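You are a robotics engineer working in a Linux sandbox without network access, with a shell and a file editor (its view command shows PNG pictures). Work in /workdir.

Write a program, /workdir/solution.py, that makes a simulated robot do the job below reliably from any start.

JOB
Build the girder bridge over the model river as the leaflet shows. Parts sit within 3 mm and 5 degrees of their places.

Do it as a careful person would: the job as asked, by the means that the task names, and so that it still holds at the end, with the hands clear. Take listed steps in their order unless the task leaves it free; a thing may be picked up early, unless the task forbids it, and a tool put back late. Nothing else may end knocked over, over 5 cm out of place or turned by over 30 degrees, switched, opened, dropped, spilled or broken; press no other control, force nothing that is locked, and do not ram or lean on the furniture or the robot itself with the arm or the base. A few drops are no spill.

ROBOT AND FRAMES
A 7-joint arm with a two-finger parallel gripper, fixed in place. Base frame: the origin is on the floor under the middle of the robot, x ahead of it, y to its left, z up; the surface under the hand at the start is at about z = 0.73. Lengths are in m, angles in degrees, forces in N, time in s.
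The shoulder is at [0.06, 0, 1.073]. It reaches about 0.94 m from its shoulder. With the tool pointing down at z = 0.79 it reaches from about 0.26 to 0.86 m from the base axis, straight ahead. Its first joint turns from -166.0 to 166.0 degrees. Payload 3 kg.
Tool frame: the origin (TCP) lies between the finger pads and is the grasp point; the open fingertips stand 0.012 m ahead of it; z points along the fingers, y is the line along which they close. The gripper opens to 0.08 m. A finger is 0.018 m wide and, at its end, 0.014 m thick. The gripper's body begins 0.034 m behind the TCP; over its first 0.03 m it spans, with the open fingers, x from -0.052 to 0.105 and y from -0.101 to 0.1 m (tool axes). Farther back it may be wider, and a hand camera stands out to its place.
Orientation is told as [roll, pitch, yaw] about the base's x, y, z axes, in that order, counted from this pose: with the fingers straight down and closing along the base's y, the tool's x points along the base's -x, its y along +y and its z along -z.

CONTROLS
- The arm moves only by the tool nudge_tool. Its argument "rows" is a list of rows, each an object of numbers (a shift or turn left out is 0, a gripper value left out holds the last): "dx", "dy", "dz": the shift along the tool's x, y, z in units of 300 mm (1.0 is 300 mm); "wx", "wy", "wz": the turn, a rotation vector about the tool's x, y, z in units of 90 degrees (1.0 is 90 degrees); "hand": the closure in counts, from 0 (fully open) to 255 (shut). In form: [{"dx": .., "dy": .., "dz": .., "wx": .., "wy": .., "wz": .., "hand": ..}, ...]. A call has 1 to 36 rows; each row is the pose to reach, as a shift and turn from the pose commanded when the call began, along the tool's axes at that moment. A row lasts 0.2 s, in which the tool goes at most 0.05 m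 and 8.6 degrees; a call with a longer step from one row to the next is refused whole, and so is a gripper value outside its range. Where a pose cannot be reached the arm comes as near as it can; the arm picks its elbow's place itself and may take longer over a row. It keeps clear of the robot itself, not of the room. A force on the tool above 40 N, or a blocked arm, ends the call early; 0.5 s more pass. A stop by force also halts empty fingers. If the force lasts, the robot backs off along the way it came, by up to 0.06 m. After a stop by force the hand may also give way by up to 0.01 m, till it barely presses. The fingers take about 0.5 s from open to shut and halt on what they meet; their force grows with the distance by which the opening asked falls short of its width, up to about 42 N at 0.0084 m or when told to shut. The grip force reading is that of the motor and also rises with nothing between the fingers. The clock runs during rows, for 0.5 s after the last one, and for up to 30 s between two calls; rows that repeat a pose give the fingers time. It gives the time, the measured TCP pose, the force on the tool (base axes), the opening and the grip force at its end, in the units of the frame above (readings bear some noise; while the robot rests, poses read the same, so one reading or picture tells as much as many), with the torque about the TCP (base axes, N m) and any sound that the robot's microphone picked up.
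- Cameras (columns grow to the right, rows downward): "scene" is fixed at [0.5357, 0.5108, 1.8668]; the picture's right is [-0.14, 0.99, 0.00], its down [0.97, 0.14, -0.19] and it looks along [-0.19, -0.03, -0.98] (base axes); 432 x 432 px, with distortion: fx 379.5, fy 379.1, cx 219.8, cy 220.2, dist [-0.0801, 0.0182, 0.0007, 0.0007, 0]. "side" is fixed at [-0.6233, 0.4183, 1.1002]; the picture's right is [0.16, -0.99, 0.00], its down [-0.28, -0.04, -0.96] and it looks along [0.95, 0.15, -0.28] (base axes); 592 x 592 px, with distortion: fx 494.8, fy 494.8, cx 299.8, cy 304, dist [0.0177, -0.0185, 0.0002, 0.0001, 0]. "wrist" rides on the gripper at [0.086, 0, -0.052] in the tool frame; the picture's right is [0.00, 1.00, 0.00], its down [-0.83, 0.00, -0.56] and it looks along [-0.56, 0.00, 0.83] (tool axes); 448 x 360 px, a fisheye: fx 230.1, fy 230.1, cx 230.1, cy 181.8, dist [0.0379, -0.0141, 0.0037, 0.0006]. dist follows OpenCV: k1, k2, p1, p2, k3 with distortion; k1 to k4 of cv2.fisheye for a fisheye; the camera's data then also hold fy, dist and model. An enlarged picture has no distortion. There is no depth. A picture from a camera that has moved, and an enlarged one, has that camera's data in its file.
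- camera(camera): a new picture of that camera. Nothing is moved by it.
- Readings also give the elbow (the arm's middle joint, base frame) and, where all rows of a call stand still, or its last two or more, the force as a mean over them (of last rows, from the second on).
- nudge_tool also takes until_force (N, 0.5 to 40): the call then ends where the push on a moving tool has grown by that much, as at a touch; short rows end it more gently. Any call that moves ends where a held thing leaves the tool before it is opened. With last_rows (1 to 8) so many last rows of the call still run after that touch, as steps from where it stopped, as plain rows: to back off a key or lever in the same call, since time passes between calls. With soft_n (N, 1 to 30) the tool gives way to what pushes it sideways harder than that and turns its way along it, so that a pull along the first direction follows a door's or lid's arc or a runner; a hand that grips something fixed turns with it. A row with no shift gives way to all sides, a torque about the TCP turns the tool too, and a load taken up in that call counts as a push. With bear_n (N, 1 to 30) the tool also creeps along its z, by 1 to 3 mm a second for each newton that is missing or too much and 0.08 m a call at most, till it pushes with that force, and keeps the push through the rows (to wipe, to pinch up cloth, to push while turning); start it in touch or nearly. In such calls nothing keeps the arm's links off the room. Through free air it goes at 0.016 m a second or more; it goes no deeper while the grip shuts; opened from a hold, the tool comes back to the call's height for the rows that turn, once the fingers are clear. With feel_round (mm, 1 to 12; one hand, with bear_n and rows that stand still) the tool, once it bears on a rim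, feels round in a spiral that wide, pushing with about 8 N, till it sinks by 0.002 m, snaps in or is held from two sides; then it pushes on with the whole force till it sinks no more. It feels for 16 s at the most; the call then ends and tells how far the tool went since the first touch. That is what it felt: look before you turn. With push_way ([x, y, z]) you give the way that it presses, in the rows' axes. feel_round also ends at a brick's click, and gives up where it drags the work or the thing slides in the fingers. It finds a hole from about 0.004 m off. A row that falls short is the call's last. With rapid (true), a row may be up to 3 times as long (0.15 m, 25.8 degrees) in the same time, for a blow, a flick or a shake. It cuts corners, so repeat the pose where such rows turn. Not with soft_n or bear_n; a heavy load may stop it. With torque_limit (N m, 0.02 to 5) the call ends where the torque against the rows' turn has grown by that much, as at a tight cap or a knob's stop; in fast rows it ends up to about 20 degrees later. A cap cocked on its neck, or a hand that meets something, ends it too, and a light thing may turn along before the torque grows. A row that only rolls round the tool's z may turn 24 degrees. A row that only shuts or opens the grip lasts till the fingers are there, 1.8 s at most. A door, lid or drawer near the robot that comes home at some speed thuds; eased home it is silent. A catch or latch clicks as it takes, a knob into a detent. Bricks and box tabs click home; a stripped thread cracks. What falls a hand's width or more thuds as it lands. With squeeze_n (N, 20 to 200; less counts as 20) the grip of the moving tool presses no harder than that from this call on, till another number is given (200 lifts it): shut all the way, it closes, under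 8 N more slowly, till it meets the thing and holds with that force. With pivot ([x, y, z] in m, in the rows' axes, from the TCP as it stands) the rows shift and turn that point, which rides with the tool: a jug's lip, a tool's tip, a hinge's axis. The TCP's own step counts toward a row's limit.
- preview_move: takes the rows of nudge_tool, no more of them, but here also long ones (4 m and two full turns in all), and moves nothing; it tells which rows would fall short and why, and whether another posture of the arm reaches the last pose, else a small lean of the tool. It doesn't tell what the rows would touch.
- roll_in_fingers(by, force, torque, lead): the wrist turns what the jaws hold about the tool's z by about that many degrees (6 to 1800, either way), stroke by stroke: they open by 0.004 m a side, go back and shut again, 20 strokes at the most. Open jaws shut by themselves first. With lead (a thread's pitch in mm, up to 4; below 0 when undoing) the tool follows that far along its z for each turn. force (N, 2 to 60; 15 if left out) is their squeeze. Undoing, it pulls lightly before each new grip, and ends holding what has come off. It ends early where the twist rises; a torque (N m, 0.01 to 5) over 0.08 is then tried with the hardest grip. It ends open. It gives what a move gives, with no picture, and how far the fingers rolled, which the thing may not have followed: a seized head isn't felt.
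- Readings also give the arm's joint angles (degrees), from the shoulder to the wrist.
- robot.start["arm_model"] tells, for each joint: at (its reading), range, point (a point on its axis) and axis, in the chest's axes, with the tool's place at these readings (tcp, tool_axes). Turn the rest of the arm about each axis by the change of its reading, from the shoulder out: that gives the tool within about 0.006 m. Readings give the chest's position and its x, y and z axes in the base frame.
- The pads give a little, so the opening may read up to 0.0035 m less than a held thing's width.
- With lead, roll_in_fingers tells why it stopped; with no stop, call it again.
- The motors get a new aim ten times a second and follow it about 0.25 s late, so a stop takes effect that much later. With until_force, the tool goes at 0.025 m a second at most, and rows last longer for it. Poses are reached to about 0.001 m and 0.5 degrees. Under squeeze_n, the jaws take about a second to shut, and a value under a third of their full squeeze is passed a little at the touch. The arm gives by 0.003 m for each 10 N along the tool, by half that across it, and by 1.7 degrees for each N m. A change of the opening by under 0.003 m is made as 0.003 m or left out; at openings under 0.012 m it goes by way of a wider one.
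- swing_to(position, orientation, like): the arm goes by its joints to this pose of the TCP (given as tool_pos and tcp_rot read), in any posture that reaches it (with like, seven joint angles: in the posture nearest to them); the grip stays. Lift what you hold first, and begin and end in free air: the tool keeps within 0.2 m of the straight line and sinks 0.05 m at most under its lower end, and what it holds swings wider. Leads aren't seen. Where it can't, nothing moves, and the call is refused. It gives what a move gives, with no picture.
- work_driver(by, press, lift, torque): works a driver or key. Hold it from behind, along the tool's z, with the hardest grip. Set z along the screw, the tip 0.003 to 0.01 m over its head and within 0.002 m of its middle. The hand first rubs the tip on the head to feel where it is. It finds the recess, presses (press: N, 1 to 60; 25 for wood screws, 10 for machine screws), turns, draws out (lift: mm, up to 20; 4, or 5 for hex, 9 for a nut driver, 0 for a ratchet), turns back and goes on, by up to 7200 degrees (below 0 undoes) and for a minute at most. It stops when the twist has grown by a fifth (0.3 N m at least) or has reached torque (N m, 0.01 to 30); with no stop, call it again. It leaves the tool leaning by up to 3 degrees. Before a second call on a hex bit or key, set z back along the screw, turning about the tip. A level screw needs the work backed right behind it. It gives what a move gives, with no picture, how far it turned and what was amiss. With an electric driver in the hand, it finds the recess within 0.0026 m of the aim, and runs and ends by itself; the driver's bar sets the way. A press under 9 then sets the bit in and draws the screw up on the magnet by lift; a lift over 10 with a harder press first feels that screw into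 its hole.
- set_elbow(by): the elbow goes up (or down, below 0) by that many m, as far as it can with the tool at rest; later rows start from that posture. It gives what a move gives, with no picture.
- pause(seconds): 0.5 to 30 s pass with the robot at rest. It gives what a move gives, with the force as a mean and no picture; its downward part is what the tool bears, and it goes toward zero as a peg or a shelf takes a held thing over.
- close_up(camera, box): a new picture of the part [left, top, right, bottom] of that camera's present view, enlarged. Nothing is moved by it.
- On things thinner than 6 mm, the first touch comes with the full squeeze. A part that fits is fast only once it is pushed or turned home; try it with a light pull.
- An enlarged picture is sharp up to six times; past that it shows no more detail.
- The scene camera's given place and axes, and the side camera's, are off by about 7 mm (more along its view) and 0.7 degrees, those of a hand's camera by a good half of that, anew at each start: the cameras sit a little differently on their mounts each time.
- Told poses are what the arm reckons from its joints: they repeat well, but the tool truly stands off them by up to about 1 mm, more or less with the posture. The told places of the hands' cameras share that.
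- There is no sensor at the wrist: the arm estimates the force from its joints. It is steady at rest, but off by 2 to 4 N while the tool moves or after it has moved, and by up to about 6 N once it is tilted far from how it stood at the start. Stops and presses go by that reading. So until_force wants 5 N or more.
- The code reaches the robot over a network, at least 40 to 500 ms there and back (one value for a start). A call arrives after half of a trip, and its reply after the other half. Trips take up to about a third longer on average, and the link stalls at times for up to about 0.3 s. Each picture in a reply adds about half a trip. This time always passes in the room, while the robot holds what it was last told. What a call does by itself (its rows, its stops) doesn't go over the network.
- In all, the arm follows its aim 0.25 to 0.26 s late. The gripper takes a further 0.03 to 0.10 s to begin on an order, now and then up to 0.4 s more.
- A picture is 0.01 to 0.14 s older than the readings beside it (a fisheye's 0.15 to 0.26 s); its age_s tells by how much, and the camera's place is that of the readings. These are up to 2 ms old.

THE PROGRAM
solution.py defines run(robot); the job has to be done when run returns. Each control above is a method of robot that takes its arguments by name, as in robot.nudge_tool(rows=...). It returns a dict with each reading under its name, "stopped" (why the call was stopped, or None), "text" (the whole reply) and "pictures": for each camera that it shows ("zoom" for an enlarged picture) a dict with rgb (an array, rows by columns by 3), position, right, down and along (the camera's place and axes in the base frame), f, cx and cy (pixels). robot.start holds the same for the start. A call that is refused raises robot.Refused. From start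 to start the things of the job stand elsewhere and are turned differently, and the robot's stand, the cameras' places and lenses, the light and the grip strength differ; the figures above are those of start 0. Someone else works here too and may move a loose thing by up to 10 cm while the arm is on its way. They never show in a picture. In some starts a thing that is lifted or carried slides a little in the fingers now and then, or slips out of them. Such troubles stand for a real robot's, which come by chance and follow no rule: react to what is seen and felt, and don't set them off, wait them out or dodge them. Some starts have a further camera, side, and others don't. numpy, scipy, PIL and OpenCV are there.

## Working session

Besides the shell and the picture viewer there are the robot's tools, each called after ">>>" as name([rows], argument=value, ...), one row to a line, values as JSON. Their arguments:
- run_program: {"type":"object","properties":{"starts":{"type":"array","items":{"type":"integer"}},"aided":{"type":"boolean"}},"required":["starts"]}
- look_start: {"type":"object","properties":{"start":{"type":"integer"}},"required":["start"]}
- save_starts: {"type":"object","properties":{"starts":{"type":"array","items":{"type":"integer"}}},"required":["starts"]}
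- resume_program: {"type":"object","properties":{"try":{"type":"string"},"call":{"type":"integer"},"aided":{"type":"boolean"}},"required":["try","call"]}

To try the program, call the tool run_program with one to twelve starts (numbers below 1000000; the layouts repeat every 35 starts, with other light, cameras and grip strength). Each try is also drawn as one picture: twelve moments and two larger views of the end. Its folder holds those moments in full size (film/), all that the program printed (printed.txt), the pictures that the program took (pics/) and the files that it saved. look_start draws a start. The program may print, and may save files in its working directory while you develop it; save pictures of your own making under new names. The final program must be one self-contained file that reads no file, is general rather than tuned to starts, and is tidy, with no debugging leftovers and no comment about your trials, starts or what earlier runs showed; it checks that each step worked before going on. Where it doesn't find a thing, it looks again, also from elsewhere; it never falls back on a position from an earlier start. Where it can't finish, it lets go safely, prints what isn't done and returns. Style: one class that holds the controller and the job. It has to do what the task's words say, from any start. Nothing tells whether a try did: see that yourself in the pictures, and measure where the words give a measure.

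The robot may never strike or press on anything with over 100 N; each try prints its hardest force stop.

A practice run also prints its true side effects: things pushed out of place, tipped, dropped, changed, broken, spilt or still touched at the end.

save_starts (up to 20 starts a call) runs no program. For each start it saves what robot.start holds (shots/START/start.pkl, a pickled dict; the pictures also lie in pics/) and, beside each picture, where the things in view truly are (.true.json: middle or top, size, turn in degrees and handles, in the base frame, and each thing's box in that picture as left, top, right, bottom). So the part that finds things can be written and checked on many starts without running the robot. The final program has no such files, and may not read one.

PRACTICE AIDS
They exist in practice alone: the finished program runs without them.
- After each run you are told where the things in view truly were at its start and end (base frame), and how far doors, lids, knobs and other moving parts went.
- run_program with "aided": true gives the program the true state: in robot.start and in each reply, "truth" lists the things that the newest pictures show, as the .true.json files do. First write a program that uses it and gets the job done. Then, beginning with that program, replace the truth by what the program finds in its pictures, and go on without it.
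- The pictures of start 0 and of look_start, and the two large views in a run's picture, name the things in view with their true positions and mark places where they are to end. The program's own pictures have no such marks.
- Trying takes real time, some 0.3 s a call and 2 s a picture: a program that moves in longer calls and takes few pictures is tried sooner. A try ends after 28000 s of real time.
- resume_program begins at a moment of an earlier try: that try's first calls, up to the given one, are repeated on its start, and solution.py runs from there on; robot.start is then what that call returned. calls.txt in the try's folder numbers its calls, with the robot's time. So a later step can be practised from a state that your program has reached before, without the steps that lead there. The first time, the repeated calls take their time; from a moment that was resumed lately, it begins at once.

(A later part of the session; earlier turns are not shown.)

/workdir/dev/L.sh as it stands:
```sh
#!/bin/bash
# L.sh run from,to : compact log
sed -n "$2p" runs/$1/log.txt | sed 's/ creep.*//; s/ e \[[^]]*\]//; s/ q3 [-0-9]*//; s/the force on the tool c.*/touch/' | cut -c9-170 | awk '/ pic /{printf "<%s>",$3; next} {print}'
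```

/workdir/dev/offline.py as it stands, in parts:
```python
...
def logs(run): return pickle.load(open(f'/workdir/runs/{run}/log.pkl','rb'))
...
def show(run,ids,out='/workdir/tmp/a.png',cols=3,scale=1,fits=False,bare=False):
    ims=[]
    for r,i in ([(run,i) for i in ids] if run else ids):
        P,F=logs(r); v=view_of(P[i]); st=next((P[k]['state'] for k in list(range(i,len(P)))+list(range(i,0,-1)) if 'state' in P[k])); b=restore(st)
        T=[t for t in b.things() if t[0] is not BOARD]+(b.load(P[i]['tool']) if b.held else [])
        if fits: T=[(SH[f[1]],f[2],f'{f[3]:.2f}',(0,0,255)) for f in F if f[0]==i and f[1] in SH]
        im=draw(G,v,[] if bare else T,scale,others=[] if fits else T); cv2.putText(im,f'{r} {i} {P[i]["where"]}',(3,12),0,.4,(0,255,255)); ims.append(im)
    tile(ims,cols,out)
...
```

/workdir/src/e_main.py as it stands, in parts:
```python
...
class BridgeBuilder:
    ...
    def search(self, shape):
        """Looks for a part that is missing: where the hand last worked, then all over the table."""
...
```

```bash
cd /workdir; for r in 211 215 219 222 230 235; do echo "#### $r"; grep -n "DROP\|!!\|plan\|loose\|UNKNOWN\|== search" runs/024_start$r/log.txt | awk '/DROP gir/{p=1} p' | cut -c1-140 | head -24; done
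```

```text
#### 211
214:[  842] ** DROP girder 13 16
215:[  842] !! build_in drop girder []
229:[  873]   loose girder [520.8 387.8 737.8][71.6 3 -130.6] 0.59
230:[  873]   ?? UNKNOWN beam [0.248, 0.527, 0.748] -19.0 0
232:[  889]   plan 0.22 grasp [0 0 30][180 0 0] open 20.0 direct
261:[ 1035] !! approach there is no way to grip the girder []
273:[ 1100]   ?? UNKNOWN beam [0.248, 0.527, 0.748] -19.0 0
275:[ 1122] !! approach there is no way to grip the girder []
287:[ 1184]   ?? UNKNOWN beam [0.248, 0.527, 0.748] -19.0 0
289:[ 1206] !! approach there is no way to grip the girder []
301:[ 1264]   ?? UNKNOWN beam [0.248, 0.527, 0.748] -19.0 0
303:[ 1302] !! approach there is no way to grip the girder []
316:[ 1368]   ?? UNKNOWN beam [0.248, 0.527, 0.748] -19.0 0
318:[ 1391] !! approach there is no way to grip the girder []
331:[ 1448]   ?? UNKNOWN beam [0.248, 0.527, 0.748] -19.0 0
333:[ 1486] !! approach there is no way to grip the girder []
346:[ 1553]   ?? UNKNOWN beam [0.248, 0.527, 0.748] -19.0 0
348:[ 1576] !! approach there is no way to grip the girder []
361:[ 1635]   ?? UNKNOWN beam [0.248, 0.527, 0.748] -19.0 0
363:[ 1661] !! approach there is no way to grip the girder []
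376:[ 1724]   ?? UNKNOWN beam [0.248, 0.527, 0.748] -19.0 0
378:[ 1752] !! approach there is no way to grip the girder []
392:[ 1816]   ?? UNKNOWN beam [0.248, 0.527, 0.748] -19.0 0
394:[ 1839] !! approach there is no way to grip the girder []
#### 215
292:[  968] ** DROP girder 6 18
293:[  968] !! build_in drop girder []
306:[ 1000]   loose girder [632.7 390.1 745.2][65.7 -2.9 128.3] 0.65
308:[ 1010]   plan 0.77 grasp [0 0 31.4][180 10 0] open 20.0 direct
338:[ 1166]   plan 16.89 grasp [42 13.4 22][-95 0 150] open 46.0 berth
364:[ 1318]   loose girder [528.3 222.1 851][-23.6 88.3 -134.2] 0.26
366:[ 1362]   plan 10.87 grasp [-28 0 38][170 -35 0] open 20.0 direct
372:[ 1380]   plan 11.21 grasp [-42 0 38][170 -35 0] open 20.0 direct
385:[ 1415] !! build_in the girder cannot be made out in the fingers [0.33, 0.35, 0.31, 0.31, 0.29, 0.34, 0.37, 0.3]
402:[ 1488]   ?? UNKNOWN girder [0.67, 0.35, 0.757] -45.0 180
403:[ 1488]   ?? UNKNOWN beam [0.464, 0.231, 0.744] -39.0 90
404:[ 1488]   ?? UNKNOWN beam [0.451, 0.266, 0.744] -38.0 90
413:[ 1506]   ?? UNKNOWN girder [0.67, 0.35, 0.757] -45.0 180
414:[ 1506]   ?? UNKNOWN beam [0.464, 0.231, 0.744] -39.0 90
415:[ 1506]   ?? UNKNOWN beam [0.451, 0.266, 0.744] -38.0 90
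417:[ 1510]   plan 0.26 grasp [0 0 30][180 0 0] open 20.0 direct
423:[ 1526]   plan 0.08 grasp [0 0 30][180 0 0] open 20.0 direct
437:[ 1570] !! build_in the girder cannot be made out in the fingers [0.27, 0.26, 0.27, 0.25, 0.24, 0.24, 0.26, 0.2]
454:[ 1635]   ?? UNKNOWN beam [0.464, 0.232, 0.744] -39.0 90
455:[ 1635]   ?? UNKNOWN beam [0.451, 0.267, 0.744] -38.0 90
464:[ 1654]   ?? UNKNOWN beam [0.464, 0.232, 0.744] -39.0 90
465:[ 1654]   ?? UNKNOWN beam [0.451, 0.267, 0.744] -38.0 90
467:[ 1659]   plan 0.26 grasp [0 0 30][180 0 0] open 20.0 direct
480:[ 1704] !! build_in the girder cannot be made out in the fingers [0.26, 0.27, 0.26, 0.26, 0.24, 0.24, 0.27, 0.21]
#### 219
299:[  934] ** DROP girder 5 15
300:[  934] !! build_in drop girder []
312:[  960]   loose girder [341.8 628.5 742.2][89 0.2 138.6] 0.72
313:[  960]   loose cross beam [237.9 644.1 738.4][0.2 -0.2 25.9] 0.6
315:[ 1006]   plan 21.56 grasp [-56 13.3 22][90 0 45] open 46.0 berth
335:[ 1077]   plan 2.65 grasp [0 0 32.9][180 -30 0] open 20.0 direct
338:[ 1088] !! go the arm fell short of its aim []
348:[ 1115]   loose girder [148.6 867.9 733.6][91.1 -0.5 81.5] 0.62
350:[ 1164]   plan 17.83 grasp [-70 11.9 22][-85 0 -170] open 46.0 clear
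359:[ 1188] !! pick the fingers did not close on the girder []
367:[ 1210]   loose girder [176.6 868 733.6][89.5 -0.1 73.4] 0.75
368:[ 1210]   ?? UNKNOWN railing [0.321, 0.715, 0.758] -42.0 0
370:[ 1254]   plan 22.59 grasp [-56 12.9 22][-85 0 -160] open 46.0 clear
380:[ 1284] !! pick the fingers did not close on the girder []
388:[ 1330]   loose girder [261.9 842 737.8][97.2 -0.4 -127.6] 0.35
389:[ 1330]   ?? UNKNOWN girder [0.237, 0.848, 0.733] 52.0 90
390:[ 1330]   ?? UNKNOWN beam [0.243, 0.642, 0.748] 116.0 0
391:[ 1330]   ?? UNKNOWN railing [0.321, 0.715, 0.758] -42.0 0
393:[ 1386]   plan 24.11 grasp [70 13.5 22][-90 0 140] open 39.0 berth
399:[ 1411] !! approach there is no way to grip the girder [0.46, 0.42, 0.45, 0.45, 0.42, 0.47, 0.44, 0.45]
409:[ 1484]   loose cross beam [241.1 641.1 739.1][-1 0.3 26] 0.64
410:[ 1484]   loose girder [238.4 812.2 729.7][82.3 0.4 -127.8] 0.35
411:[ 1484]   ?? UNKNOWN girder [0.237, 0.848, 0.733] 52.0 90
412:[ 1484]   ?? UNKNOWN railing [0.321, 0.715, 0.758] -42.0 0
#### 222
353:[ 1436] ** DROP girder 9 15
354:[ 1436] !! build_in drop girder []
369:[ 1549]   loose girder [560.4 302.2 758.2][94.6 -3 -83.6] 0.65
370:[ 1549]   loose railing [675.3 231 732.3][1.7 -0.4 -36.4] 0.73
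371:[ 1549]   ?? UNKNOWN railing [0.674, 0.228, 0.758] -37.0 0
373:[ 1594]   plan 0.18 grasp [0 0 30][180 0 0] open 20.0 direct
401:[ 1721]   plan 17.90 grasp [14 13.4 22][85 0 -30] open 46.0 berth
420:[ 1780]   plan 2.43 grasp [0 0 32.9][180 -30 180] open 20.0 direct
426:[ 1800] !! approach the girder is not where it was [0.03, 0.03, 0.03, 0.03, 0.02, 0.02, 0.03, 0.02]
438:[ 1857]   loose railing [673.8 228.8 738.6][-0.5 -0.6 -37.1] 0.71
439:[ 1857]   ?? UNKNOWN girder [0.132, -0.164, 0.049] 62.0 90
441:[ 1857] == search 5
449:[ 1939]   ?? UNKNOWN girder [0.132, -0.164, 0.049] 62.0 90
462:[ 2029]   ?? UNKNOWN girder [0.132, -0.164, 0.049] 62.0 90
470:[ 2111]   ?? UNKNOWN girder [0.132, -0.164, 0.049] 62.0 90
479:[ 2231]   ?? UNKNOWN girder [0.132, -0.164, 0.049] 62.0 90
488:[ 2364]   ?? UNKNOWN girder [0.132, -0.164, 0.049] 62.0 90
497:[ 2495]   ?? UNKNOWN girder [0.132, -0.164, 0.049] 62.0 90
504:[ 2601]   ?? UNKNOWN girder [0.132, -0.164, 0.049] 62.0 90
513:[ 2716]   ?? UNKNOWN girder [0.132, -0.164, 0.049] 62.0 90
514:[ 2716] !! search no girder is to be seen [0.0, 0.0, 0.59, 0.58, 0.61, 0.48, 0.0, 0.0]
523:[ 2820]   ?? UNKNOWN girder [0.132, -0.164, 0.049] 62.0 90
525:[ 2820] == search 5
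531:[ 2912]   ?? UNKNOWN girder [0.132, -0.164, 0.049] 62.0 90
#### 230
220:[  739] ** DROP girder 4 14
221:[  739] !! build_in drop girder []
234:[  803]   loose girder [479.1 362.2 737.8][51 0.7 150.7] 0.6
236:[  853]   plan 1.93 grasp [28 0 32.4][180 20 0] open 20.0 direct
265:[  998]   plan 15.76 grasp [84 -1.3 20][-134.6 -7.1 172.9] open 39.9 clear
287:[ 1110]   loose girder [-79.7 727.8 741.8][88.8 -0.3 -91.7] 0.77
289:[ 1130]   plan 14.52 grasp [0 13.4 22][-90 0 150] open 46.0 berth
310:[ 1206]   plan 3.23 grasp [42 0 32.9][180 30 0] open 20.0 direct
322:[ 1256] ** DROP girder 5 17
323:[ 1256] !! build_in drop girder []
335:[ 1353]   ?? UNKNOWN girder [0.283, -0.161, 0.029] -33.0 90
337:[ 1353] == search 5
346:[ 1485]   ?? UNKNOWN girder [0.283, -0.161, 0.029] -33.0 91
354:[ 1590]   ?? UNKNOWN girder [0.283, -0.161, 0.029] -33.0 91
361:[ 1675]   ?? UNKNOWN girder [0.283, -0.162, 0.029] -33.0 91
370:[ 1793]   ?? UNKNOWN girder [0.283, -0.162, 0.029] -33.0 90
379:[ 1912]   ?? UNKNOWN girder [0.283, -0.162, 0.029] -33.0 91
388:[ 2039]   ?? UNKNOWN girder [0.283, -0.162, 0.029] -33.0 91
397:[ 2144]   ?? UNKNOWN girder [0.283, -0.162, 0.029] -33.0 91
404:[ 2235]   ?? UNKNOWN girder [0.283, -0.162, 0.029] -33.0 91
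405:[ 2235] !! search no girder is to be seen [0.68, 0.68, 0.68, 0.68, 0.68, 0.68, 0.68, 0.68]
417:[ 2361]   ?? UNKNOWN girder [0.283, -0.162, 0.029] -33.0 91
419:[ 2361] == search 5
428:[ 2488]   ?? UNKNOWN girder [0.284, -0.163, 0.029] -33.0 91
#### 235
246:[  855] ** DROP girder 1 18
247:[  855] !! build_in drop girder []
256:[  891]   loose girder [709.2 328.9 739.6][-2.7 -0.3 -46] 0.96
257:[  891]   loose cross beam [663.5 134.9 741.9][-3.1 13.4 -57.1] 0.3
258:[  891]   ?? UNKNOWN beam [0.673, 0.116, 0.747] -147.0 8
260:[  907]   plan 0.23 grasp [0 0 30][180 0 0] open 20.0 direct
289:[ 1000]   plan 0.76 grasp [0 0 31.4][180 10 0] open 20.0 direct
301:[ 1042] ** DROP girder 3 13
302:[ 1042] !! build_in drop girder []
311:[ 1076]   loose girder [266 740.7 743.8][-1 -1.8 143.5] 0.67
312:[ 1076]   ?? UNKNOWN beam [0.675, 0.118, 0.747] -148.0 8
314:[ 1095]   plan 0.19 grasp [0 0 30][180 0 180] open 20.0 direct
343:[ 1184]   plan 1.25 grasp [0 0 13.5][180 0 180] open 19.0 direct
350:[ 1206]   plan 0.11 grasp [0 0 13.5][180 0 180] open 26.0 direct
361:[ 1239] ** DROP cross beam 5 16
362:[ 1239] !! build_in drop cross beam []
375:[ 1296]   loose cross beam [465.1 240.3 739][1.3 0.2 -138.4] 0.68
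376:[ 1296]   loose track [633 258.2 739.3][-0.4 0.6 133.9] 0.66
377:[ 1296]   ?? UNKNOWN beam [0.675, 0.118, 0.747] -148.0 8
379:[ 1342]   plan 0.10 grasp [0 0 13.5][180 0 0] open 26.0 direct
407:[ 1412]   plan 0.15 grasp [0 0 13.5][180 0 180] open 26.0 direct
435:[ 1489]   plan 0.24 grasp [0 0 13.5][180 0 0] open 26.0 direct
464:[ 1569]   plan 0.14 grasp [0 0 13.5][180 0 0] open 26.0 direct
470:[ 1585]   plan 0.07 grasp [0 0 13.5][180 0 0] open 26.0 direct
```

```bash
cd /workdir; dev/L.sh 024_start222 401,427; echo; dev/L.sh 024_start215 338,386; echo;  dev/L.sh 024_start219 315,348
```

```text
  plan 17.90 grasp [14 13.4 22][85 0 -30] open 46.0 berth
  #291 nudge 16 [] t=632.8 [583.5 257.5 838.4] [28.0, -27.0, 98.7] F [2 -3 2] w 45.9 q [39 1 98 29 72 -104] 
<78>  #293 nudge 8 [] t=635.2 [544.1 261.2 818.3] [-0.4, -26.8, 98.9] F [0 -1 1] w 45.9 q [25 8 127 50 29 -119] 
<79>  locate girder 1.0 [0.6 -1.2 0.8 -1.8 -0.2 -0.2] [559.8 301.4 757][92.9 -2.8 -83.9] m=0.64/0.27 n=710
  #295 nudge 2 [] t=636.8 [544.3 264.7 809.9] [1.3, -26.9, 97.7] F [0 -2 1] w 45.9 q [27 6 126 51 30 -118] 
  #296 nudge 5 ['until'] t=639.2 [540.2 285.5 769.9] [1.8, -27.3, 97.6] F [0 -2 0] w 45.9 q [33 9 123 54 27 -121] 
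  #297 nudge 2 ['squee'] t=640.4 [540.2 285.4 769.9] [1.8, -27.3, 97.5] F [0 -2 0] w 30.7 q [33 9 123 54 27 -121] 
  #298 nudge 4 [] t=641.9 [540.8 285.3 792] [1.8, -27.3, 97.5] F [1 -2 0] w 30.7 q [30 8 124 52 29 -118] 
== set_down 5
  #299 nudge 20 [] t=646.5 [555.4 178.8 911.8] [-0.8, 59.5, 22.8] F [1 -3 0] w 30.7 q [50 -20 74 6 118 -10] 
<80>  hold [-5.8 0.2 5.4 1.9 6.3 -0.9] m=0.52/0.05 n=188
  #301 nudge 4 ['until'] t=648.5 [556.1 177.5 892.5] [0.6, 53.6, 21.4] F [2 -1 0] w 30.7 q [46 -20 81 9 109 -9] 
  #302 nudge 2 ['until'] t=649.9 [554.4 178 872.5] [0.6, 53.6, 22.0] F [1 -3 0] w 30.7 q [48 -19 81 9 107 -9] 
  #303 nudge 2 [] t=651.1 [554.7 177.7 872.7] [0.6, 53.6, 22.0] F [2 -3 1] w 50.8 q [48 -19 81 9 107 -9] 
  #304 nudge 5 [] t=652.8 [595.8 194 905] [0.7, 53.6, 22.0] F [2 -3 2] w 50.8 q [55 -18 62 10 118 -8] 
== complete girder 5
  plan 2.43 grasp [0 0 32.9][180 -30 180] open 20.0 direct
  #306 nudge 20 [] t=658.0 [555.6 239.3 911.8] [-28.1, -36.2, -66.3] F [1 0 0] w 19.8 q [45 -50 97 2 84 100] 
<81>  #308 nudge 9 [] t=660.6 [516.1 227.3 909.7] [-0.3, -59.7, -66.5] F [1 -1 0] w 19.8 q [55 -70 126 -6 53 111] 
<82>  locate girder 0.0 [-18 -3.9 -0.1 -5.1 -1.2 1.1] [545.5 151.9 832.7][-137.6 -88.4 66] m=0.02/-0.04 n=719
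!! approach the girder is not where it was [0.03, 0.03, 0.03, 0.03, 0.02, 0.02, 0.03, 0.02]
== recover 5

  plan 16.89 grasp [42 13.4 22][-95 0 150] open 46.0 berth
  #239 nudge 18 [] t=454.8 [619.6 452.7 850.7] [7.8, 12.9, 119.7] F [-1 0 1] w 46.1 q [53 14 69 -23 71 -67] 
<73>  #241 nudge 9 [] t=457.7 [582.8 434.6 846.9] [-22.1, 24.4, 115.1] F [0 1 1] w 46.1 q [36 0 104 -53 37 -34] 
<74>  locate girder 1.0 [-0.3 0.5 0.4 0.2 0 0.1] [633 390 745.8][65.9 -3 128.3] m=0.65/0.28 n=799
  #243 nudge 2 [] t=459.6 [597.3 438.8 808.2] [-21.6, 24.4, 115.3] F [-2 1 1] w 46.1 q [43 -1 99 -54 36 -33] 
  #244 nudge 5 ['until'] t=462.1 [620.7 430.2 769.3] [-21.5, 24.4, 115.3] F [-2 2 1] w 46.1 q [49 -2 94 -55 33 -33] 
  #245 nudge 2 ['squee'] t=463.4 [620.7 430.4 769.4] [-21.6, 24.3, 115.3] F [-2 2 1] w 30.9 q [49 -2 94 -55 33 -33] 
  #246 nudge 4 [] t=465.0 [613.7 426.4 791.2] [-21.5, 24.3, 115.3] F [-2 1 0] w 30.9 q [46 -3 97 -53 33 -34] 
== set_down 5
  #247 nudge 20 [] t=469.7 [534.8 191.5 940.4] [0.2, -59.7, 164.4] F [0 -2 2] w 30.9 q [40 31 91 12 104 -146] 
  #248 set_e 0 ['by'] t=471.2 [534.8 191.6 940.3] [0.3, -59.7, 164.3] F [0 -2 2] w 30.9 q [40 30 91 12 104 -147] 
<75>  hold [0 0 0 0 0 0] m=0.40/0.04 n=248
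  #250 nudge 3 ['until'] t=475.0 [536.1 191.6 910.7] [0.9, -60.0, 164.3] F [-1 -1 2] w 30.9 q [44 29 91 11 102 -147] 
  #251 nudge 3 ['until'] t=476.8 [535 191.8 894.4] [0.0, -60.3, 164.5] F [1 -1 2] w 30.9 q [45 29 91 10 101 -148] stopped in row 3: touch
  #252 nudge 2 [] t=478.1 [535 191.8 894.3] [0.0, -60.3, 164.5] F [1 -1 2] w 51.0 q [45 29 91 10 101 -148] 
  #253 nudge 5 [] t=479.9 [581.1 179.6 921.7] [0.0, -60.3, 164.5] F [0 -1 2] w 51.0 q [50 28 76 9 110 -146] 
== rescan 5
  #255 nudge 24 [] t=486.0 [551 167.2 983] [20.7, 1.1, 71.6] F [0 0 0] w 79.9 q [11 15 116 8 71 -59] 
  #256 nudge 24 [] t=491.6 [480.7 158.9 993.5] [0.1, -0.5, 21.0] F [0 0 1] w 79.9 q [-11 16 143 4 47 -4] 
  #257 nudge 3 [] t=492.9 [476.7 159.1 994.4] [0.1, -1.0, 21.0] F [0 0 1] w 79.9 q [-12 16 144 5 46 -4] 
<76>  #260 nudge 8 [] t=495.9 [572.6 194.3 990.9] [-0.3, 20.7, 20.5] F [-1 0 1] w 79.9 q [18 17 106 -5 79 4] 
<77>  loose girder [528.3 222.1 851][-23.6 88.3 -134.2] 0.26
== complete girder 5
  plan 10.87 grasp [-28 0 38][170 -35 0] open 20.0 direct
  #263 nudge 16 [] t=531.0 [508.1 111.9 920] [39.3, -53.5, 38.5] F [1 -1 2] w 19.9 q [8 13 143 76 64 -122] 
<78>  #265 nudge 7 [] t=533.5 [509.9 142.2 910.8] [11.1, -53.1, 68.6] F [1 -1 2] w 19.9 q [6 16 144 77 52 -134] 
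<79>  locate girder 1.0 [4.5 0.8 -1.8 -0.7 0.6 0.6] [529.6 223.4 846.4][-8.4 89 -118.2] m=0.49/0.09 n=752
  plan 11.21 grasp [-42 0 38][170 -35 0] open 20.0 direct
  #268 nudge 7 [] t=538.0 [509.5 111.2 925.6] [38.6, -55.0, 39.7] F [0 -2 2] w 19.9 q [8 12 142 76 65 -123] 
<80>  #270 nudge 7 [] t=540.5 [511.3 141.9 918.1] [10.0, -54.9, 70.0] F [1 -2 2] w 19.9 q [6 16 144 78 54 -135] 
<81>  locate girder 1.0 [-1.1 -0.2 -0.2 -0.1 -1.3 0] [529.3 223.3 846.6][-4.7 88.7 -114.4] m=0.55/0.12 n=847
  #272 nudge 2 [] t=542.5 [512.8 150.1 911.8] [10.1, -54.9, 70.5] F [1 -2 3] w 19.9 q [7 17 143 78 54 -136] 
  #273 nudge 5 ['until'] t=545.0 [517.7 186.3 886.2] [10.1, -54.9, 70.5] F [0 -2 1] w 19.9 q [13 19 140 84 49 -138] 
  #274 nudge 2 ['squee'] t=546.4 [517.7 186.2 886.2] [10.1, -54.9, 70.0] F [1 -2 1] w 5.5 q [12 19 141 84 49 -138] 
  #275 nudge 4 [] t=547.9 [519.2 185.6 908.8] [10.1, -54.9, 70.0] F [1 -2 1] w 5.5 q [9 19 141 83 50 -135] 
  #276 nudge 19 [] t=552.5 [432.7 514.3 871.1] [-0.3, 34.8, 29.9] F [-1 -1 1] w 5.5 q [52 13 69 3 93 22] 
<82>  hold [0 0 0 0 0 0] m=0.39/0.06 n=378
!! build_in the girder cannot be made out in the fingers [0.33, 0.35, 0.31, 0.31, 0.29, 0.34, 0.37, 0.3]
== recover 5

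  plan 21.56 grasp [-56 13.3 22][90 0 45] open 46.0 berth
  #223 nudge 24 [] t=391.5 [400.5 567.2 865] [27.2, 3.4, 11.8] F [0 0 2] w 45.8 q [32 17 113 34 24 14] 
  #224 nudge 6 [] t=393.3 [414.2 552.7 843.1] [28.9, 21.0, -11.1] F [0 -1 2] w 45.8 q [35 21 112 49 25 24] 
<63>  #226 nudge 9 [] t=395.8 [426.4 580.2 819.6] [1.8, 44.6, -40.1] F [0 0 2] w 45.8 q [47 15 92 45 52 56] 
<64>  locate girder 1.0 [-0.3 -0.1 1 1.4 0.2 0.5] [342.6 629 742.1][90.3 -0.3 138.9] m=0.70/0.33 n=757
  #228 nudge 2 [] t=397.3 [422.1 587.7 786.4] [-0.5, 45.2, -41.5] F [1 0 0] w 45.8 q [52 15 89 45 52 56] 
  #229 nudge 5 ['until'] t=399.6 [398.6 608.6 755.5] [0.5, 45.0, -40.8] F [0 -1 2] w 45.8 q [56 16 87 46 48 56] 
  #230 nudge 2 ['squee'] t=400.8 [398.7 608.5 755.5] [0.5, 44.9, -40.8] F [0 -1 2] w 30.7 q [56 16 87 46 47 56] 
  #231 nudge 4 [] t=402.2 [399.2 608 776.7] [0.5, 44.9, -40.8] F [0 0 0] w 30.7 q [54 16 88 45 48 57] 
== set_down 5
  #232 nudge 24 [] t=407.6 [207.7 696.6 946.9] [0.1, -44.9, 78.0] F [0 -1 0] w 30.7 q [29 5 117 16 -12 -16] 
<65>  hold [1.1 0 0.4 0.5 -4.3 0.3] m=0.77/0.21 n=399
  #234 nudge 3 ['until'] t=409.5 [209.8 696.5 927.6] [0.5, -41.2, 78.1] F [-1 -1 2] w 30.7 q [31 4 116 16 -8 -16] 
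  #235 nudge 2 ['until'] t=410.9 [210.1 696.9 909.9] [0.0, -40.9, 78.8] F [-2 -1 3] w 30.7 q [33 4 115 15 -10 -16] 
  #236 nudge 2 [] t=412.1 [209.6 696.9 908.8] [-0.1, -40.6, 79.1] F [0 0 3] w 50.7 q [33 4 115 15 -9 -16] 
  #237 nudge 5 [] t=413.7 [203.7 661.1 950.7] [-0.1, -40.8, 78.8] F [-1 -1 2] w 50.7 q [23 4 124 16 -8 -16] 
== complete girder 5
  plan 2.65 grasp [0 0 32.9][180 -30 0] open 20.0 direct
  #239 nudge 15 [] t=419.1 [154 680.6 917] [25.2, -36.3, -5.3] F [0 0 1] w 19.8 q [39 -48 113 -31 18 118] 
  #240 nudge 3 [] t=420.1 [153.7 680.9 917.4] [25.2, -36.3, -5.4] F [1 -1 0] w 19.8 q [39 -48 112 -30 18 118] 
!! go the arm fell short of its aim []
== recover 5
  #241 nudge 2 [] t=421.2 [153.8 680.9 917.3] [25.2, -36.3, -5.4] F [1 -1 0] w 26.7 q [39 -48 112 -30 18 118] 
  #242 nudge 1 [] t=422.0 [154.7 674.4 932.2] [25.2, -36.3, -5.3] F [-1 0 0] w 26.7 q [36 -49 114 -31 19 118] 
  #243 nudge 4 [] t=422.8 [154.7 674.6 932.4] [25.2, -36.3, -5.4] F [0 0 1] w 26.7 q [36 -49 114 -31 19 118] 
== rescan 5
  #245 nudge 16 [] t=427.1 [224.2 664.9 994.5] [0.3, -1.1, 76.4] F [0 0 -1] w 79.7 q [27 -6 92 4 60 -2] 
<66>  #248 nudge 18 [] t=431.5 [174 709.5 990] [0.3, 21.1, 176.1] F [0 1 1] w 79.7 q [35 3 81 -25 66 -80] 
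<67>  loose girder [148.6 867.9 733.6][91.1 -0.5 81.5] 0.62
```

```bash
cd /workdir; cat > tmp/v1.py <<'EOF'
import sys; sys.path.insert(0,'/workdir/dev')
from offline import *
ids=[('024_start222',80),('024_start215',75),('024_start219',65),('023_start194',117),('024_start215',82)]
import re
L=open('/workdir/runs/024_start230/log.txt').read().split('\n')[289:310]
pic=[int(re.search(r'pic (\d+)',a)[1]) for a,b in zip(L,L[1:]) if 'hold' in b][0]; ids.insert(3,('024_start230',pic))
print([l for l in L if 'hold' in l])
for r,i in ids:
    P,_=logs(r); print(r,i,[(t['name'],t['centre'],t['yaw'],t['tilt']) for t in P[i]['truth'] if ('girder' in t['name'] or 'railing' in t['name']) and t['centre'][2]>0.8], P[i]['truth'][0].keys())
show(None,ids)
EOF
python tmp/v1.py
```

```text
['[ 1186]   hold [0.2 -0.1 -0.6 -0.2 -0.1 -0.5] m=0.80/0.19 n=343']
024_start222 80 [('plate girder', [0.44, 0.347, 0.815], -120.0, 0), ('plate girder', [0.545, 0.171, 0.897], 117.0, 93)] dict_keys(['name', 'centre', 'size', 'yaw', 'tilt', 'foot_top_z'])
024_start215 75 [('plate girder', [0.427, 0.443, 0.815], -150.0, 0), ('plate girder', [0.522, 0.195, 0.899], 67.0, 87)] dict_keys(['name', 'centre', 'size', 'yaw', 'tilt', 'foot_top_z'])
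024_start219 65 [('plate girder', [0.216, 0.713, 0.891], -101.0, 90), ('plate girder', [0.507, 0.398, 0.815], -123.0, 0)] dict_keys(['name', 'centre', 'size', 'yaw', 'tilt', 'foot_top_z'])
024_start230 64 [('plate girder', [0.241, 0.504, 0.815], -43.0, 0), ('plate girder', [0.399, 0.183, 0.899], 72.0, 90)] dict_keys(['name', 'centre', 'size', 'yaw', 'tilt', 'foot_top_z'])
023_start194 117 [('plate girder', [0.39, 0.364, 0.815], -148.0, 0), ('bridge railing', [0.2, 0.471, 0.874], -106.0, 90), ('plate girder', [0.358, 0.415, 0.815], 32.0, 0), ('bridge railing', [0.397, 0.351, 0.85], 32.0, 0)] dict_keys(['name', 'centre', 'size', 'yaw', 'tilt', 'foot_top_z'])
024_start215 82 [('plate girder', [0.427, 0.443, 0.815], -150.0, 0), ('plate girder', [0.403, 0.498, 0.856], -150.0, 179)] dict_keys(['name', 'centre', 'size', 'yaw', 'tilt', 'foot_top_z'])
```

View /workdir/tmp/a.png

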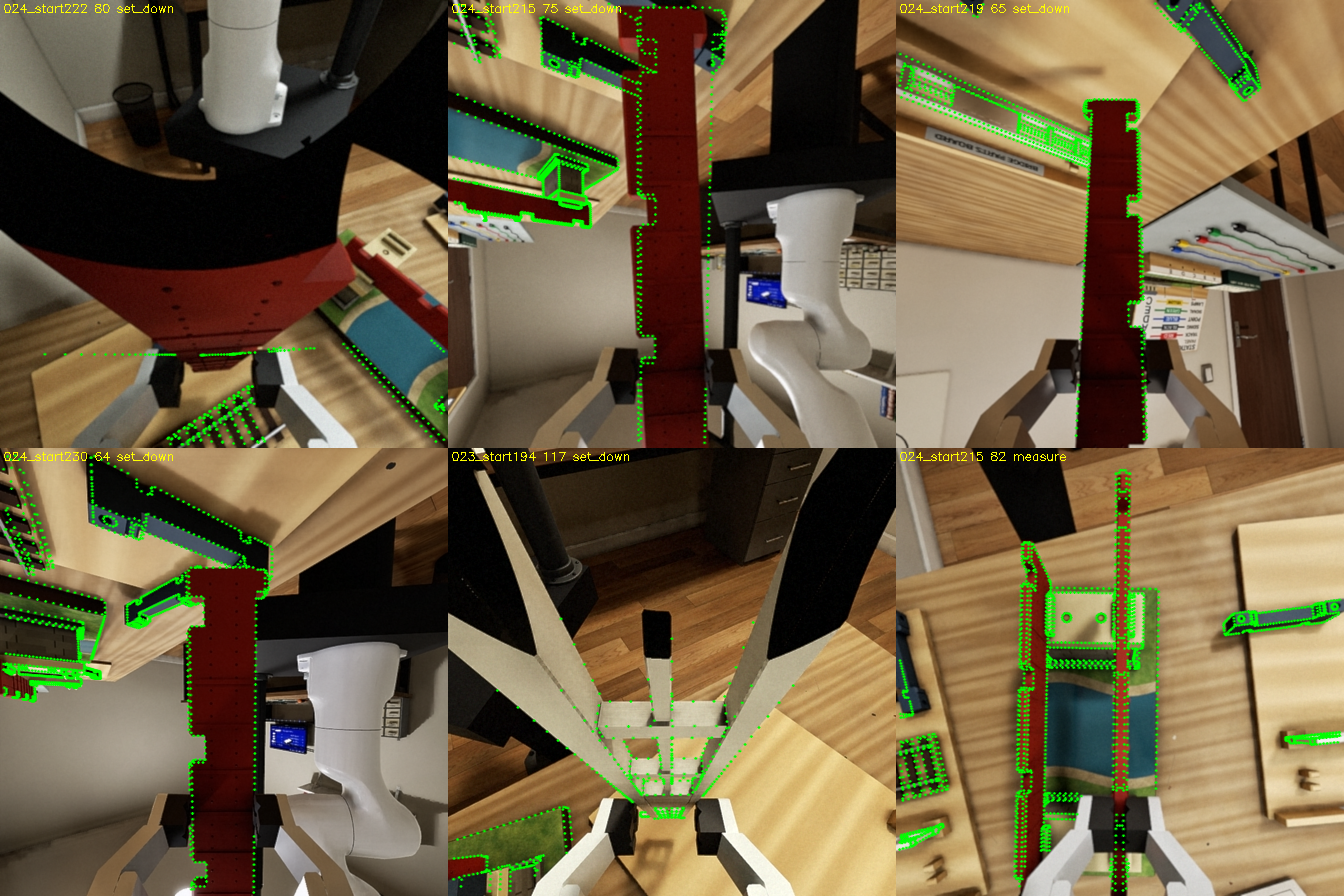

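```bash
cd /workdir; wc -l src/*.py; cat src/a_head.py src/b_shapes.py
```

```text
   80 src/a_head.py
  157 src/b_shapes.py
  301 src/c_vision.py
  205 src/d_plan.py
  729 src/e_main.py
 1472 total
"""Builds the girder bridge: piers, caps, girders, cross beams, track and railings.

Every thing is known by its shape. The wrist camera finds it by fitting the shape's
edges to pictures; the same shapes keep the hand clear of what stands around.
Lengths are in mm and angles in degrees, except where the robot is spoken to.
"""
from functools import cache
from itertools import islice, product
from types import SimpleNamespace as Record

import cv2
import numpy as np
from scipy.spatial.transform import Rotation

TABLE = 730.0
SHOULDER = np.array([60.0, 0.0, 1073.0])
X, Y, Z = np.eye(3)


# ---------------------------------------------------------------- poses

def frame(place=(0, 0, 0), axes=np.eye(3)):
    pose = np.eye(4)
    pose[:3, :3], pose[:3, 3] = axes, place
    return pose


def shift(x=0.0, y=0.0, z=0.0):
    return frame((x, y, z))


def turn(axis, degrees=1.0):
    vector = np.multiply(axis, degrees, dtype=float)
    return frame(axes=Rotation.from_rotvec(vector, degrees=True).as_matrix())


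def inv(pose):
    return np.linalg.inv(pose)


def apply(pose, points):
    return points @ pose[:3, :3].T + pose[:3, 3]


def step_of(pose):
    """The shift and the rotation vector that make up a pose."""
    return np.r_[pose[:3, 3], Rotation.from_matrix(pose[:3, :3]).as_rotvec(degrees=True)]


def pose_of(step):
    return frame(step[:3]) @ turn(step[3:])


def gap(first, second):
    """The distance and the angle between two poses."""
    step = step_of(inv(first) @ second)
    return np.linalg.norm(step[:3]), np.linalg.norm(step[3:])


def heading(vector):
    return np.degrees(np.arctan2(vector[1], vector[0]))


def levelled(pose):
    """The level pose on the table with the same place and heading."""
    return shift(*pose[:2, 3], TABLE) @ turn(Z, heading(pose[:, 0]))


def wrap(degrees):
    return (degrees + 180) % 360 - 180


def unit(vectors):
    return vectors / (np.linalg.norm(vectors, axis=-1, keepdims=True) + 1e-12)


def without(items, unwanted):
    return [item for item in items if item is not unwanted]


# ---------------------------------------------------------------- shapes

def block(x, y, z, chamfer=0.0, skin=True):
    """A box. A single number spans both sides; the chamfer is on top, or below if negative."""
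    spans = [(-s, s) if np.isscalar(s) else s for s in (x, y, z)]
    low, high = np.array(spans, float).T
    return Record(low=low, high=high, chamfer=chamfer, skin=skin)


def mirrored(*blocks):
    """The blocks with their mirror images in x and y."""
    found = {}
    for b, sx, sy in product(blocks, (1, -1), (1, -1)):
        ends = np.sort([b.low * (sx, sy, 1), b.high * (sx, sy, 1)], axis=0)
        found[tuple(ends.flat)] = block(*ends.T, b.chamfer, b.skin)
    return list(found.values())


def planes_of(b):
    """Rows (n, d) such that n.p <= d inside the block."""
    up, end = (1, b.high[2]) if b.chamfer >= 0 else (-1, -b.low[2])
    rows = [np.r_[s * axis, max(s * axis @ b.low, s * axis @ b.high)]
            for axis, s in product((X, Y, Z), (1, -1))]
    rows += [(row + (0, 0, up, end - abs(b.chamfer))) / 2 ** 0.5 for row in rows[:4]]
    return np.array(rows)


def edges_of(b):
    cut = abs(b.chamfer)
    levels = [(b.low[2], 0), (b.high[2], 0)]
    if b.chamfer > 0:
        levels[1:] = [(b.high[2] - cut, 0), (b.high[2], cut)]
    elif b.chamfer < 0:
        levels[:1] = [(b.low[2], cut), (b.low[2] + cut, 0)]
    rings = []
    for z, inset in levels:
        (x0, y0), (x1, y1) = b.low[:2] + inset, b.high[:2] - inset
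        rings.append(np.array([(x0, y0, z), (x1, y0, z), (x1, y1, z), (x0, y1, z)]))
    edges = [pair for ring in rings for pair in zip(ring, np.roll(ring, 1, axis=0))]
    return edges + [pair for lower, upper in zip(rings, rings[1:]) for pair in zip(lower, upper)]


def inside(planes, points):
    return (points @ planes[..., :3].transpose(0, 2, 1) <= planes[:, None, :, 3]).all(2).any(0)


def make_solid(blocks):
    """A union of blocks, as far as it hides other things or stands in the way."""
    lows, highs = np.array([b.low for b in blocks]), np.array([b.high for b in blocks])
    low, high = lows.min(0), highs.max(0)
    return Record(lows=lows, highs=highs, low=low, high=high, middle=(low + high) / 2,
                  vertices=np.array([list(product(*zip(b.low, b.high))) for b in blocks]),
                  planes=np.array([planes_of(b) for b in blocks]))


def edge_points(blocks, planes, spacing, holes):
    """Points on the creases of a union of blocks and on the rims of its holes, with their directions."""
    points, ways = [], []
    for start, end in (edge for b in blocks for edge in edges_of(b)):
        length = np.linalg.norm(end - start)
        count = int(np.ceil(length / spacing)) + (length < 6) if length > 3 else 0
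        points += [start + (end - start) * (k + 0.5) / count for k in range(count)]
        ways += [(end - start) / length] * count
    points, first = np.unique(np.round(points, 3), axis=0, return_index=True)
    ways = np.array(ways)[first]
    across = unit(np.cross(ways, (0.3, 0.5, 0.7)))
    filled = sum(inside(planes, points + 0.2 * (np.cos(a) * across + np.sin(a) * np.cross(ways, across)))
                 for a in np.arange(24) * np.pi / 12)
    crease = (abs(filled - 12) > 1) & (filled < 23)
    points, ways = list(points[crease]), list(ways[crease])
    for (x, z, radius), side, angle in product(holes, (1, -1), np.arange(12) * np.pi / 6):
        points.append((side * x + radius * np.cos(angle), radius * np.sin(angle), z))
        ways.append((-np.sin(angle), np.cos(angle), 0))
    return np.array(points), np.array(ways)


def skin_points(blocks, planes, spacing):
    """Points on the bare faces of the blocks that carry the thing's colour, with their normals."""
    points, normals = [], []
    for b, axis, side in product([b for b in blocks if b.skin], range(3), (0, 1)):
        counts = np.ceil((b.high - b.low) / spacing).astype(int)
        for share in product(*[[side] if k == axis else (np.arange(n) + 0.5) / n for k, n in enumerate(counts)]):
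            points.append(b.low + (b.high - b.low) * share)
            normals.append(np.eye(3)[axis] * (2 * side - 1))
    points, normals = np.array(points), np.array(normals)
    bare = ~inside(planes, points + 0.2 * normals)
    return points[bare], normals[bare]


def make_shape(name, blocks, tint, spacing=3.0, holes=()):
    """A solid that can also be recognised: by its edges and by its tint."""
    shape = make_solid(blocks)
    shape.name, shape.tint = name, tint
    shape.points, shape.ways = edge_points(blocks, shape.planes, spacing, holes)
    shape.skin, shape.normals = skin_points(blocks, shape.planes, 4 * spacing)
    return shape


def with_edges(shape, index):
    """The shape with these of its edge points only."""
    return Record(**{**vars(shape), 'points': shape.points[index], 'ways': shape.ways[index]})


def assembly(things):
    """One shape for the edges of several (shape, pose) pairs that stand square to each other."""
    whole = Record(name='bridge', middle=np.zeros(3), low=np.full(3, -200), high=np.full(3, 200))
    whole.points = np.vstack([apply(pose, shape.points) for shape, pose in things])
    whole.ways = np.vstack([shape.ways @ pose[:3, :3].T for shape, pose in things])
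    whole.planes = np.vstack([shape.planes * (1, 1, 1, -1) @ inv(pose) * (1, 1, 1, -1) for shape, pose in things])
    return whole


# A tint holds the ranges of log(red / green), log(blue / green) and log(green), less those of wood.
GREEN = (-1.0, -0.25), (-1.5, 0.0), (-1.5, 1.5)
RED = (0.4, 2.0), (-0.2, 0.4), (-2.0, 0.5)
BLUE = (-0.6, -0.26), (0.36, 0.9), (-1.8, 0.2)
GREY = (-0.28, -0.11), (0.18, 0.45), (-0.6, 2.0)
CREAM = (-0.2, -0.11), (0.07, 0.21), (-0.4, 2.0)
WOOD = (-0.08, 0.15), (-0.25, 0.12), (-1.0, 1.0)
DARK = (-0.1, 0.3), (-0.1, 0.35), (-3.0, -0.6)

# Each part lies along its x, is gripped across its y and has its lowest point at z = 0.
BASE = make_shape('base', mirrored(
    block((60, 145), 65, (0, 15)), block(60, 65, (0, 15), skin=False),
    block((63.5, 68.5), 45.5, (15, 24), 1.8, False), block((101.5, 106.5), 45.5, (15, 24), 1.8, False),
    block((63.5, 106.5), (40.5, 45.5), (15, 24), 1.8, False)), GREEN, 6)
PIER = make_shape('pier', mirrored(
    block(40, 16.1, (0.5, 45.6)), block((10.2, 15.8), 2.8, (45.6, 54.2), skin=False)), GREY)
CAP = make_shape('cap', mirrored(
    block(45, 19, (0, 10)), block((22.5, 26.5), 14, (10, 17), 1.3), block((33.5, 37.5), 14, (10, 17), 1.3)),
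    CREAM, holes=[(13, 10, 3.4)])
GIRDER = make_shape('girder', mirrored(
    block(115, 3, (6, 30)), block((104.5, 114), 3, (0, 6), -2), block(25.5, 3, (30, 38), 1.4),
    block((38.5, 89.5), 3, (30, 38), 1.4), block((102.5, 115), 3, (30, 38), 1.4)), RED)
BEAM = make_shape('cross beam', mirrored(
    block(26.5, 6, (0, 5)), block(36, 6, (5, 14)), block((33.5, 36), 6, (0, 5)),
    block((29.5, 36), 6, (14, 20), 1.3), block((36, 52), 6, (0, 20))), BLUE, holes=[(45, 20, 2.8)])
TRACK = make_shape('track', mirrored(
    block(115, 29, (5, 9), skin=False), block((102.5, 111.5), 22, (0, 5), -2, False),
    block(115, (16, 18), (12, 17.5), skin=False),
    *[block((x - 4.5, x + 4.5), 27, (9, 12)) for x in range(0, 109, 18)]), DARK, 6)
RAILING = make_shape('railing', mirrored(
    block((94.2, 97.8), 1.8, (0, 10)), block(102, 3, (10, 16)), block(102, 2.5, (34, 38)), block(22, 2.5, (16, 34)),
    block((22, 98), 1.2, (24, 26.4)), *[block((x - 2, x + 2), 2, (16, 34)) for x in (48, 74, 99.6)]), GREY)
BEVELLED_RAILING = make_shape('railing', [
    block(102, 3.1, (10.25, 16), 0.25), block(102, 2.1, (16, 34), 0.25), block(102, 2.6, (34.25, 38), 0.25)], GREY, 0.8)
RAILING_ENDS = with_edges(BEVELLED_RAILING, abs(BEVELLED_RAILING.points[:, 0]) > 101)
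BOARD = make_shape('board', [
    block(125, 155, (0, 8)), block(121, (149, 155), (8, 26)),
    *[block((x - 10, x + 10), (66, 82), (8, 19)) for x in (-96, 96)],
    *[block((x - 5, x + 5), (y - 3, y + 3), (8, 22)) for x in (-85, 85) for y in (109.5, 122.5)]], WOOD, 8)
LEAFLET = make_shape('leaflet', [block(210, (0, 297), (-2, 0))], GREY, 12)
LEAFLET_LEAN = shift(z=8) @ turn(X, 60)
WALL = make_solid([block(2000, (0, 500), (0, 2000))])
TABLE_TOP = make_solid([block(2000, 2000, (-500, 0))])
```

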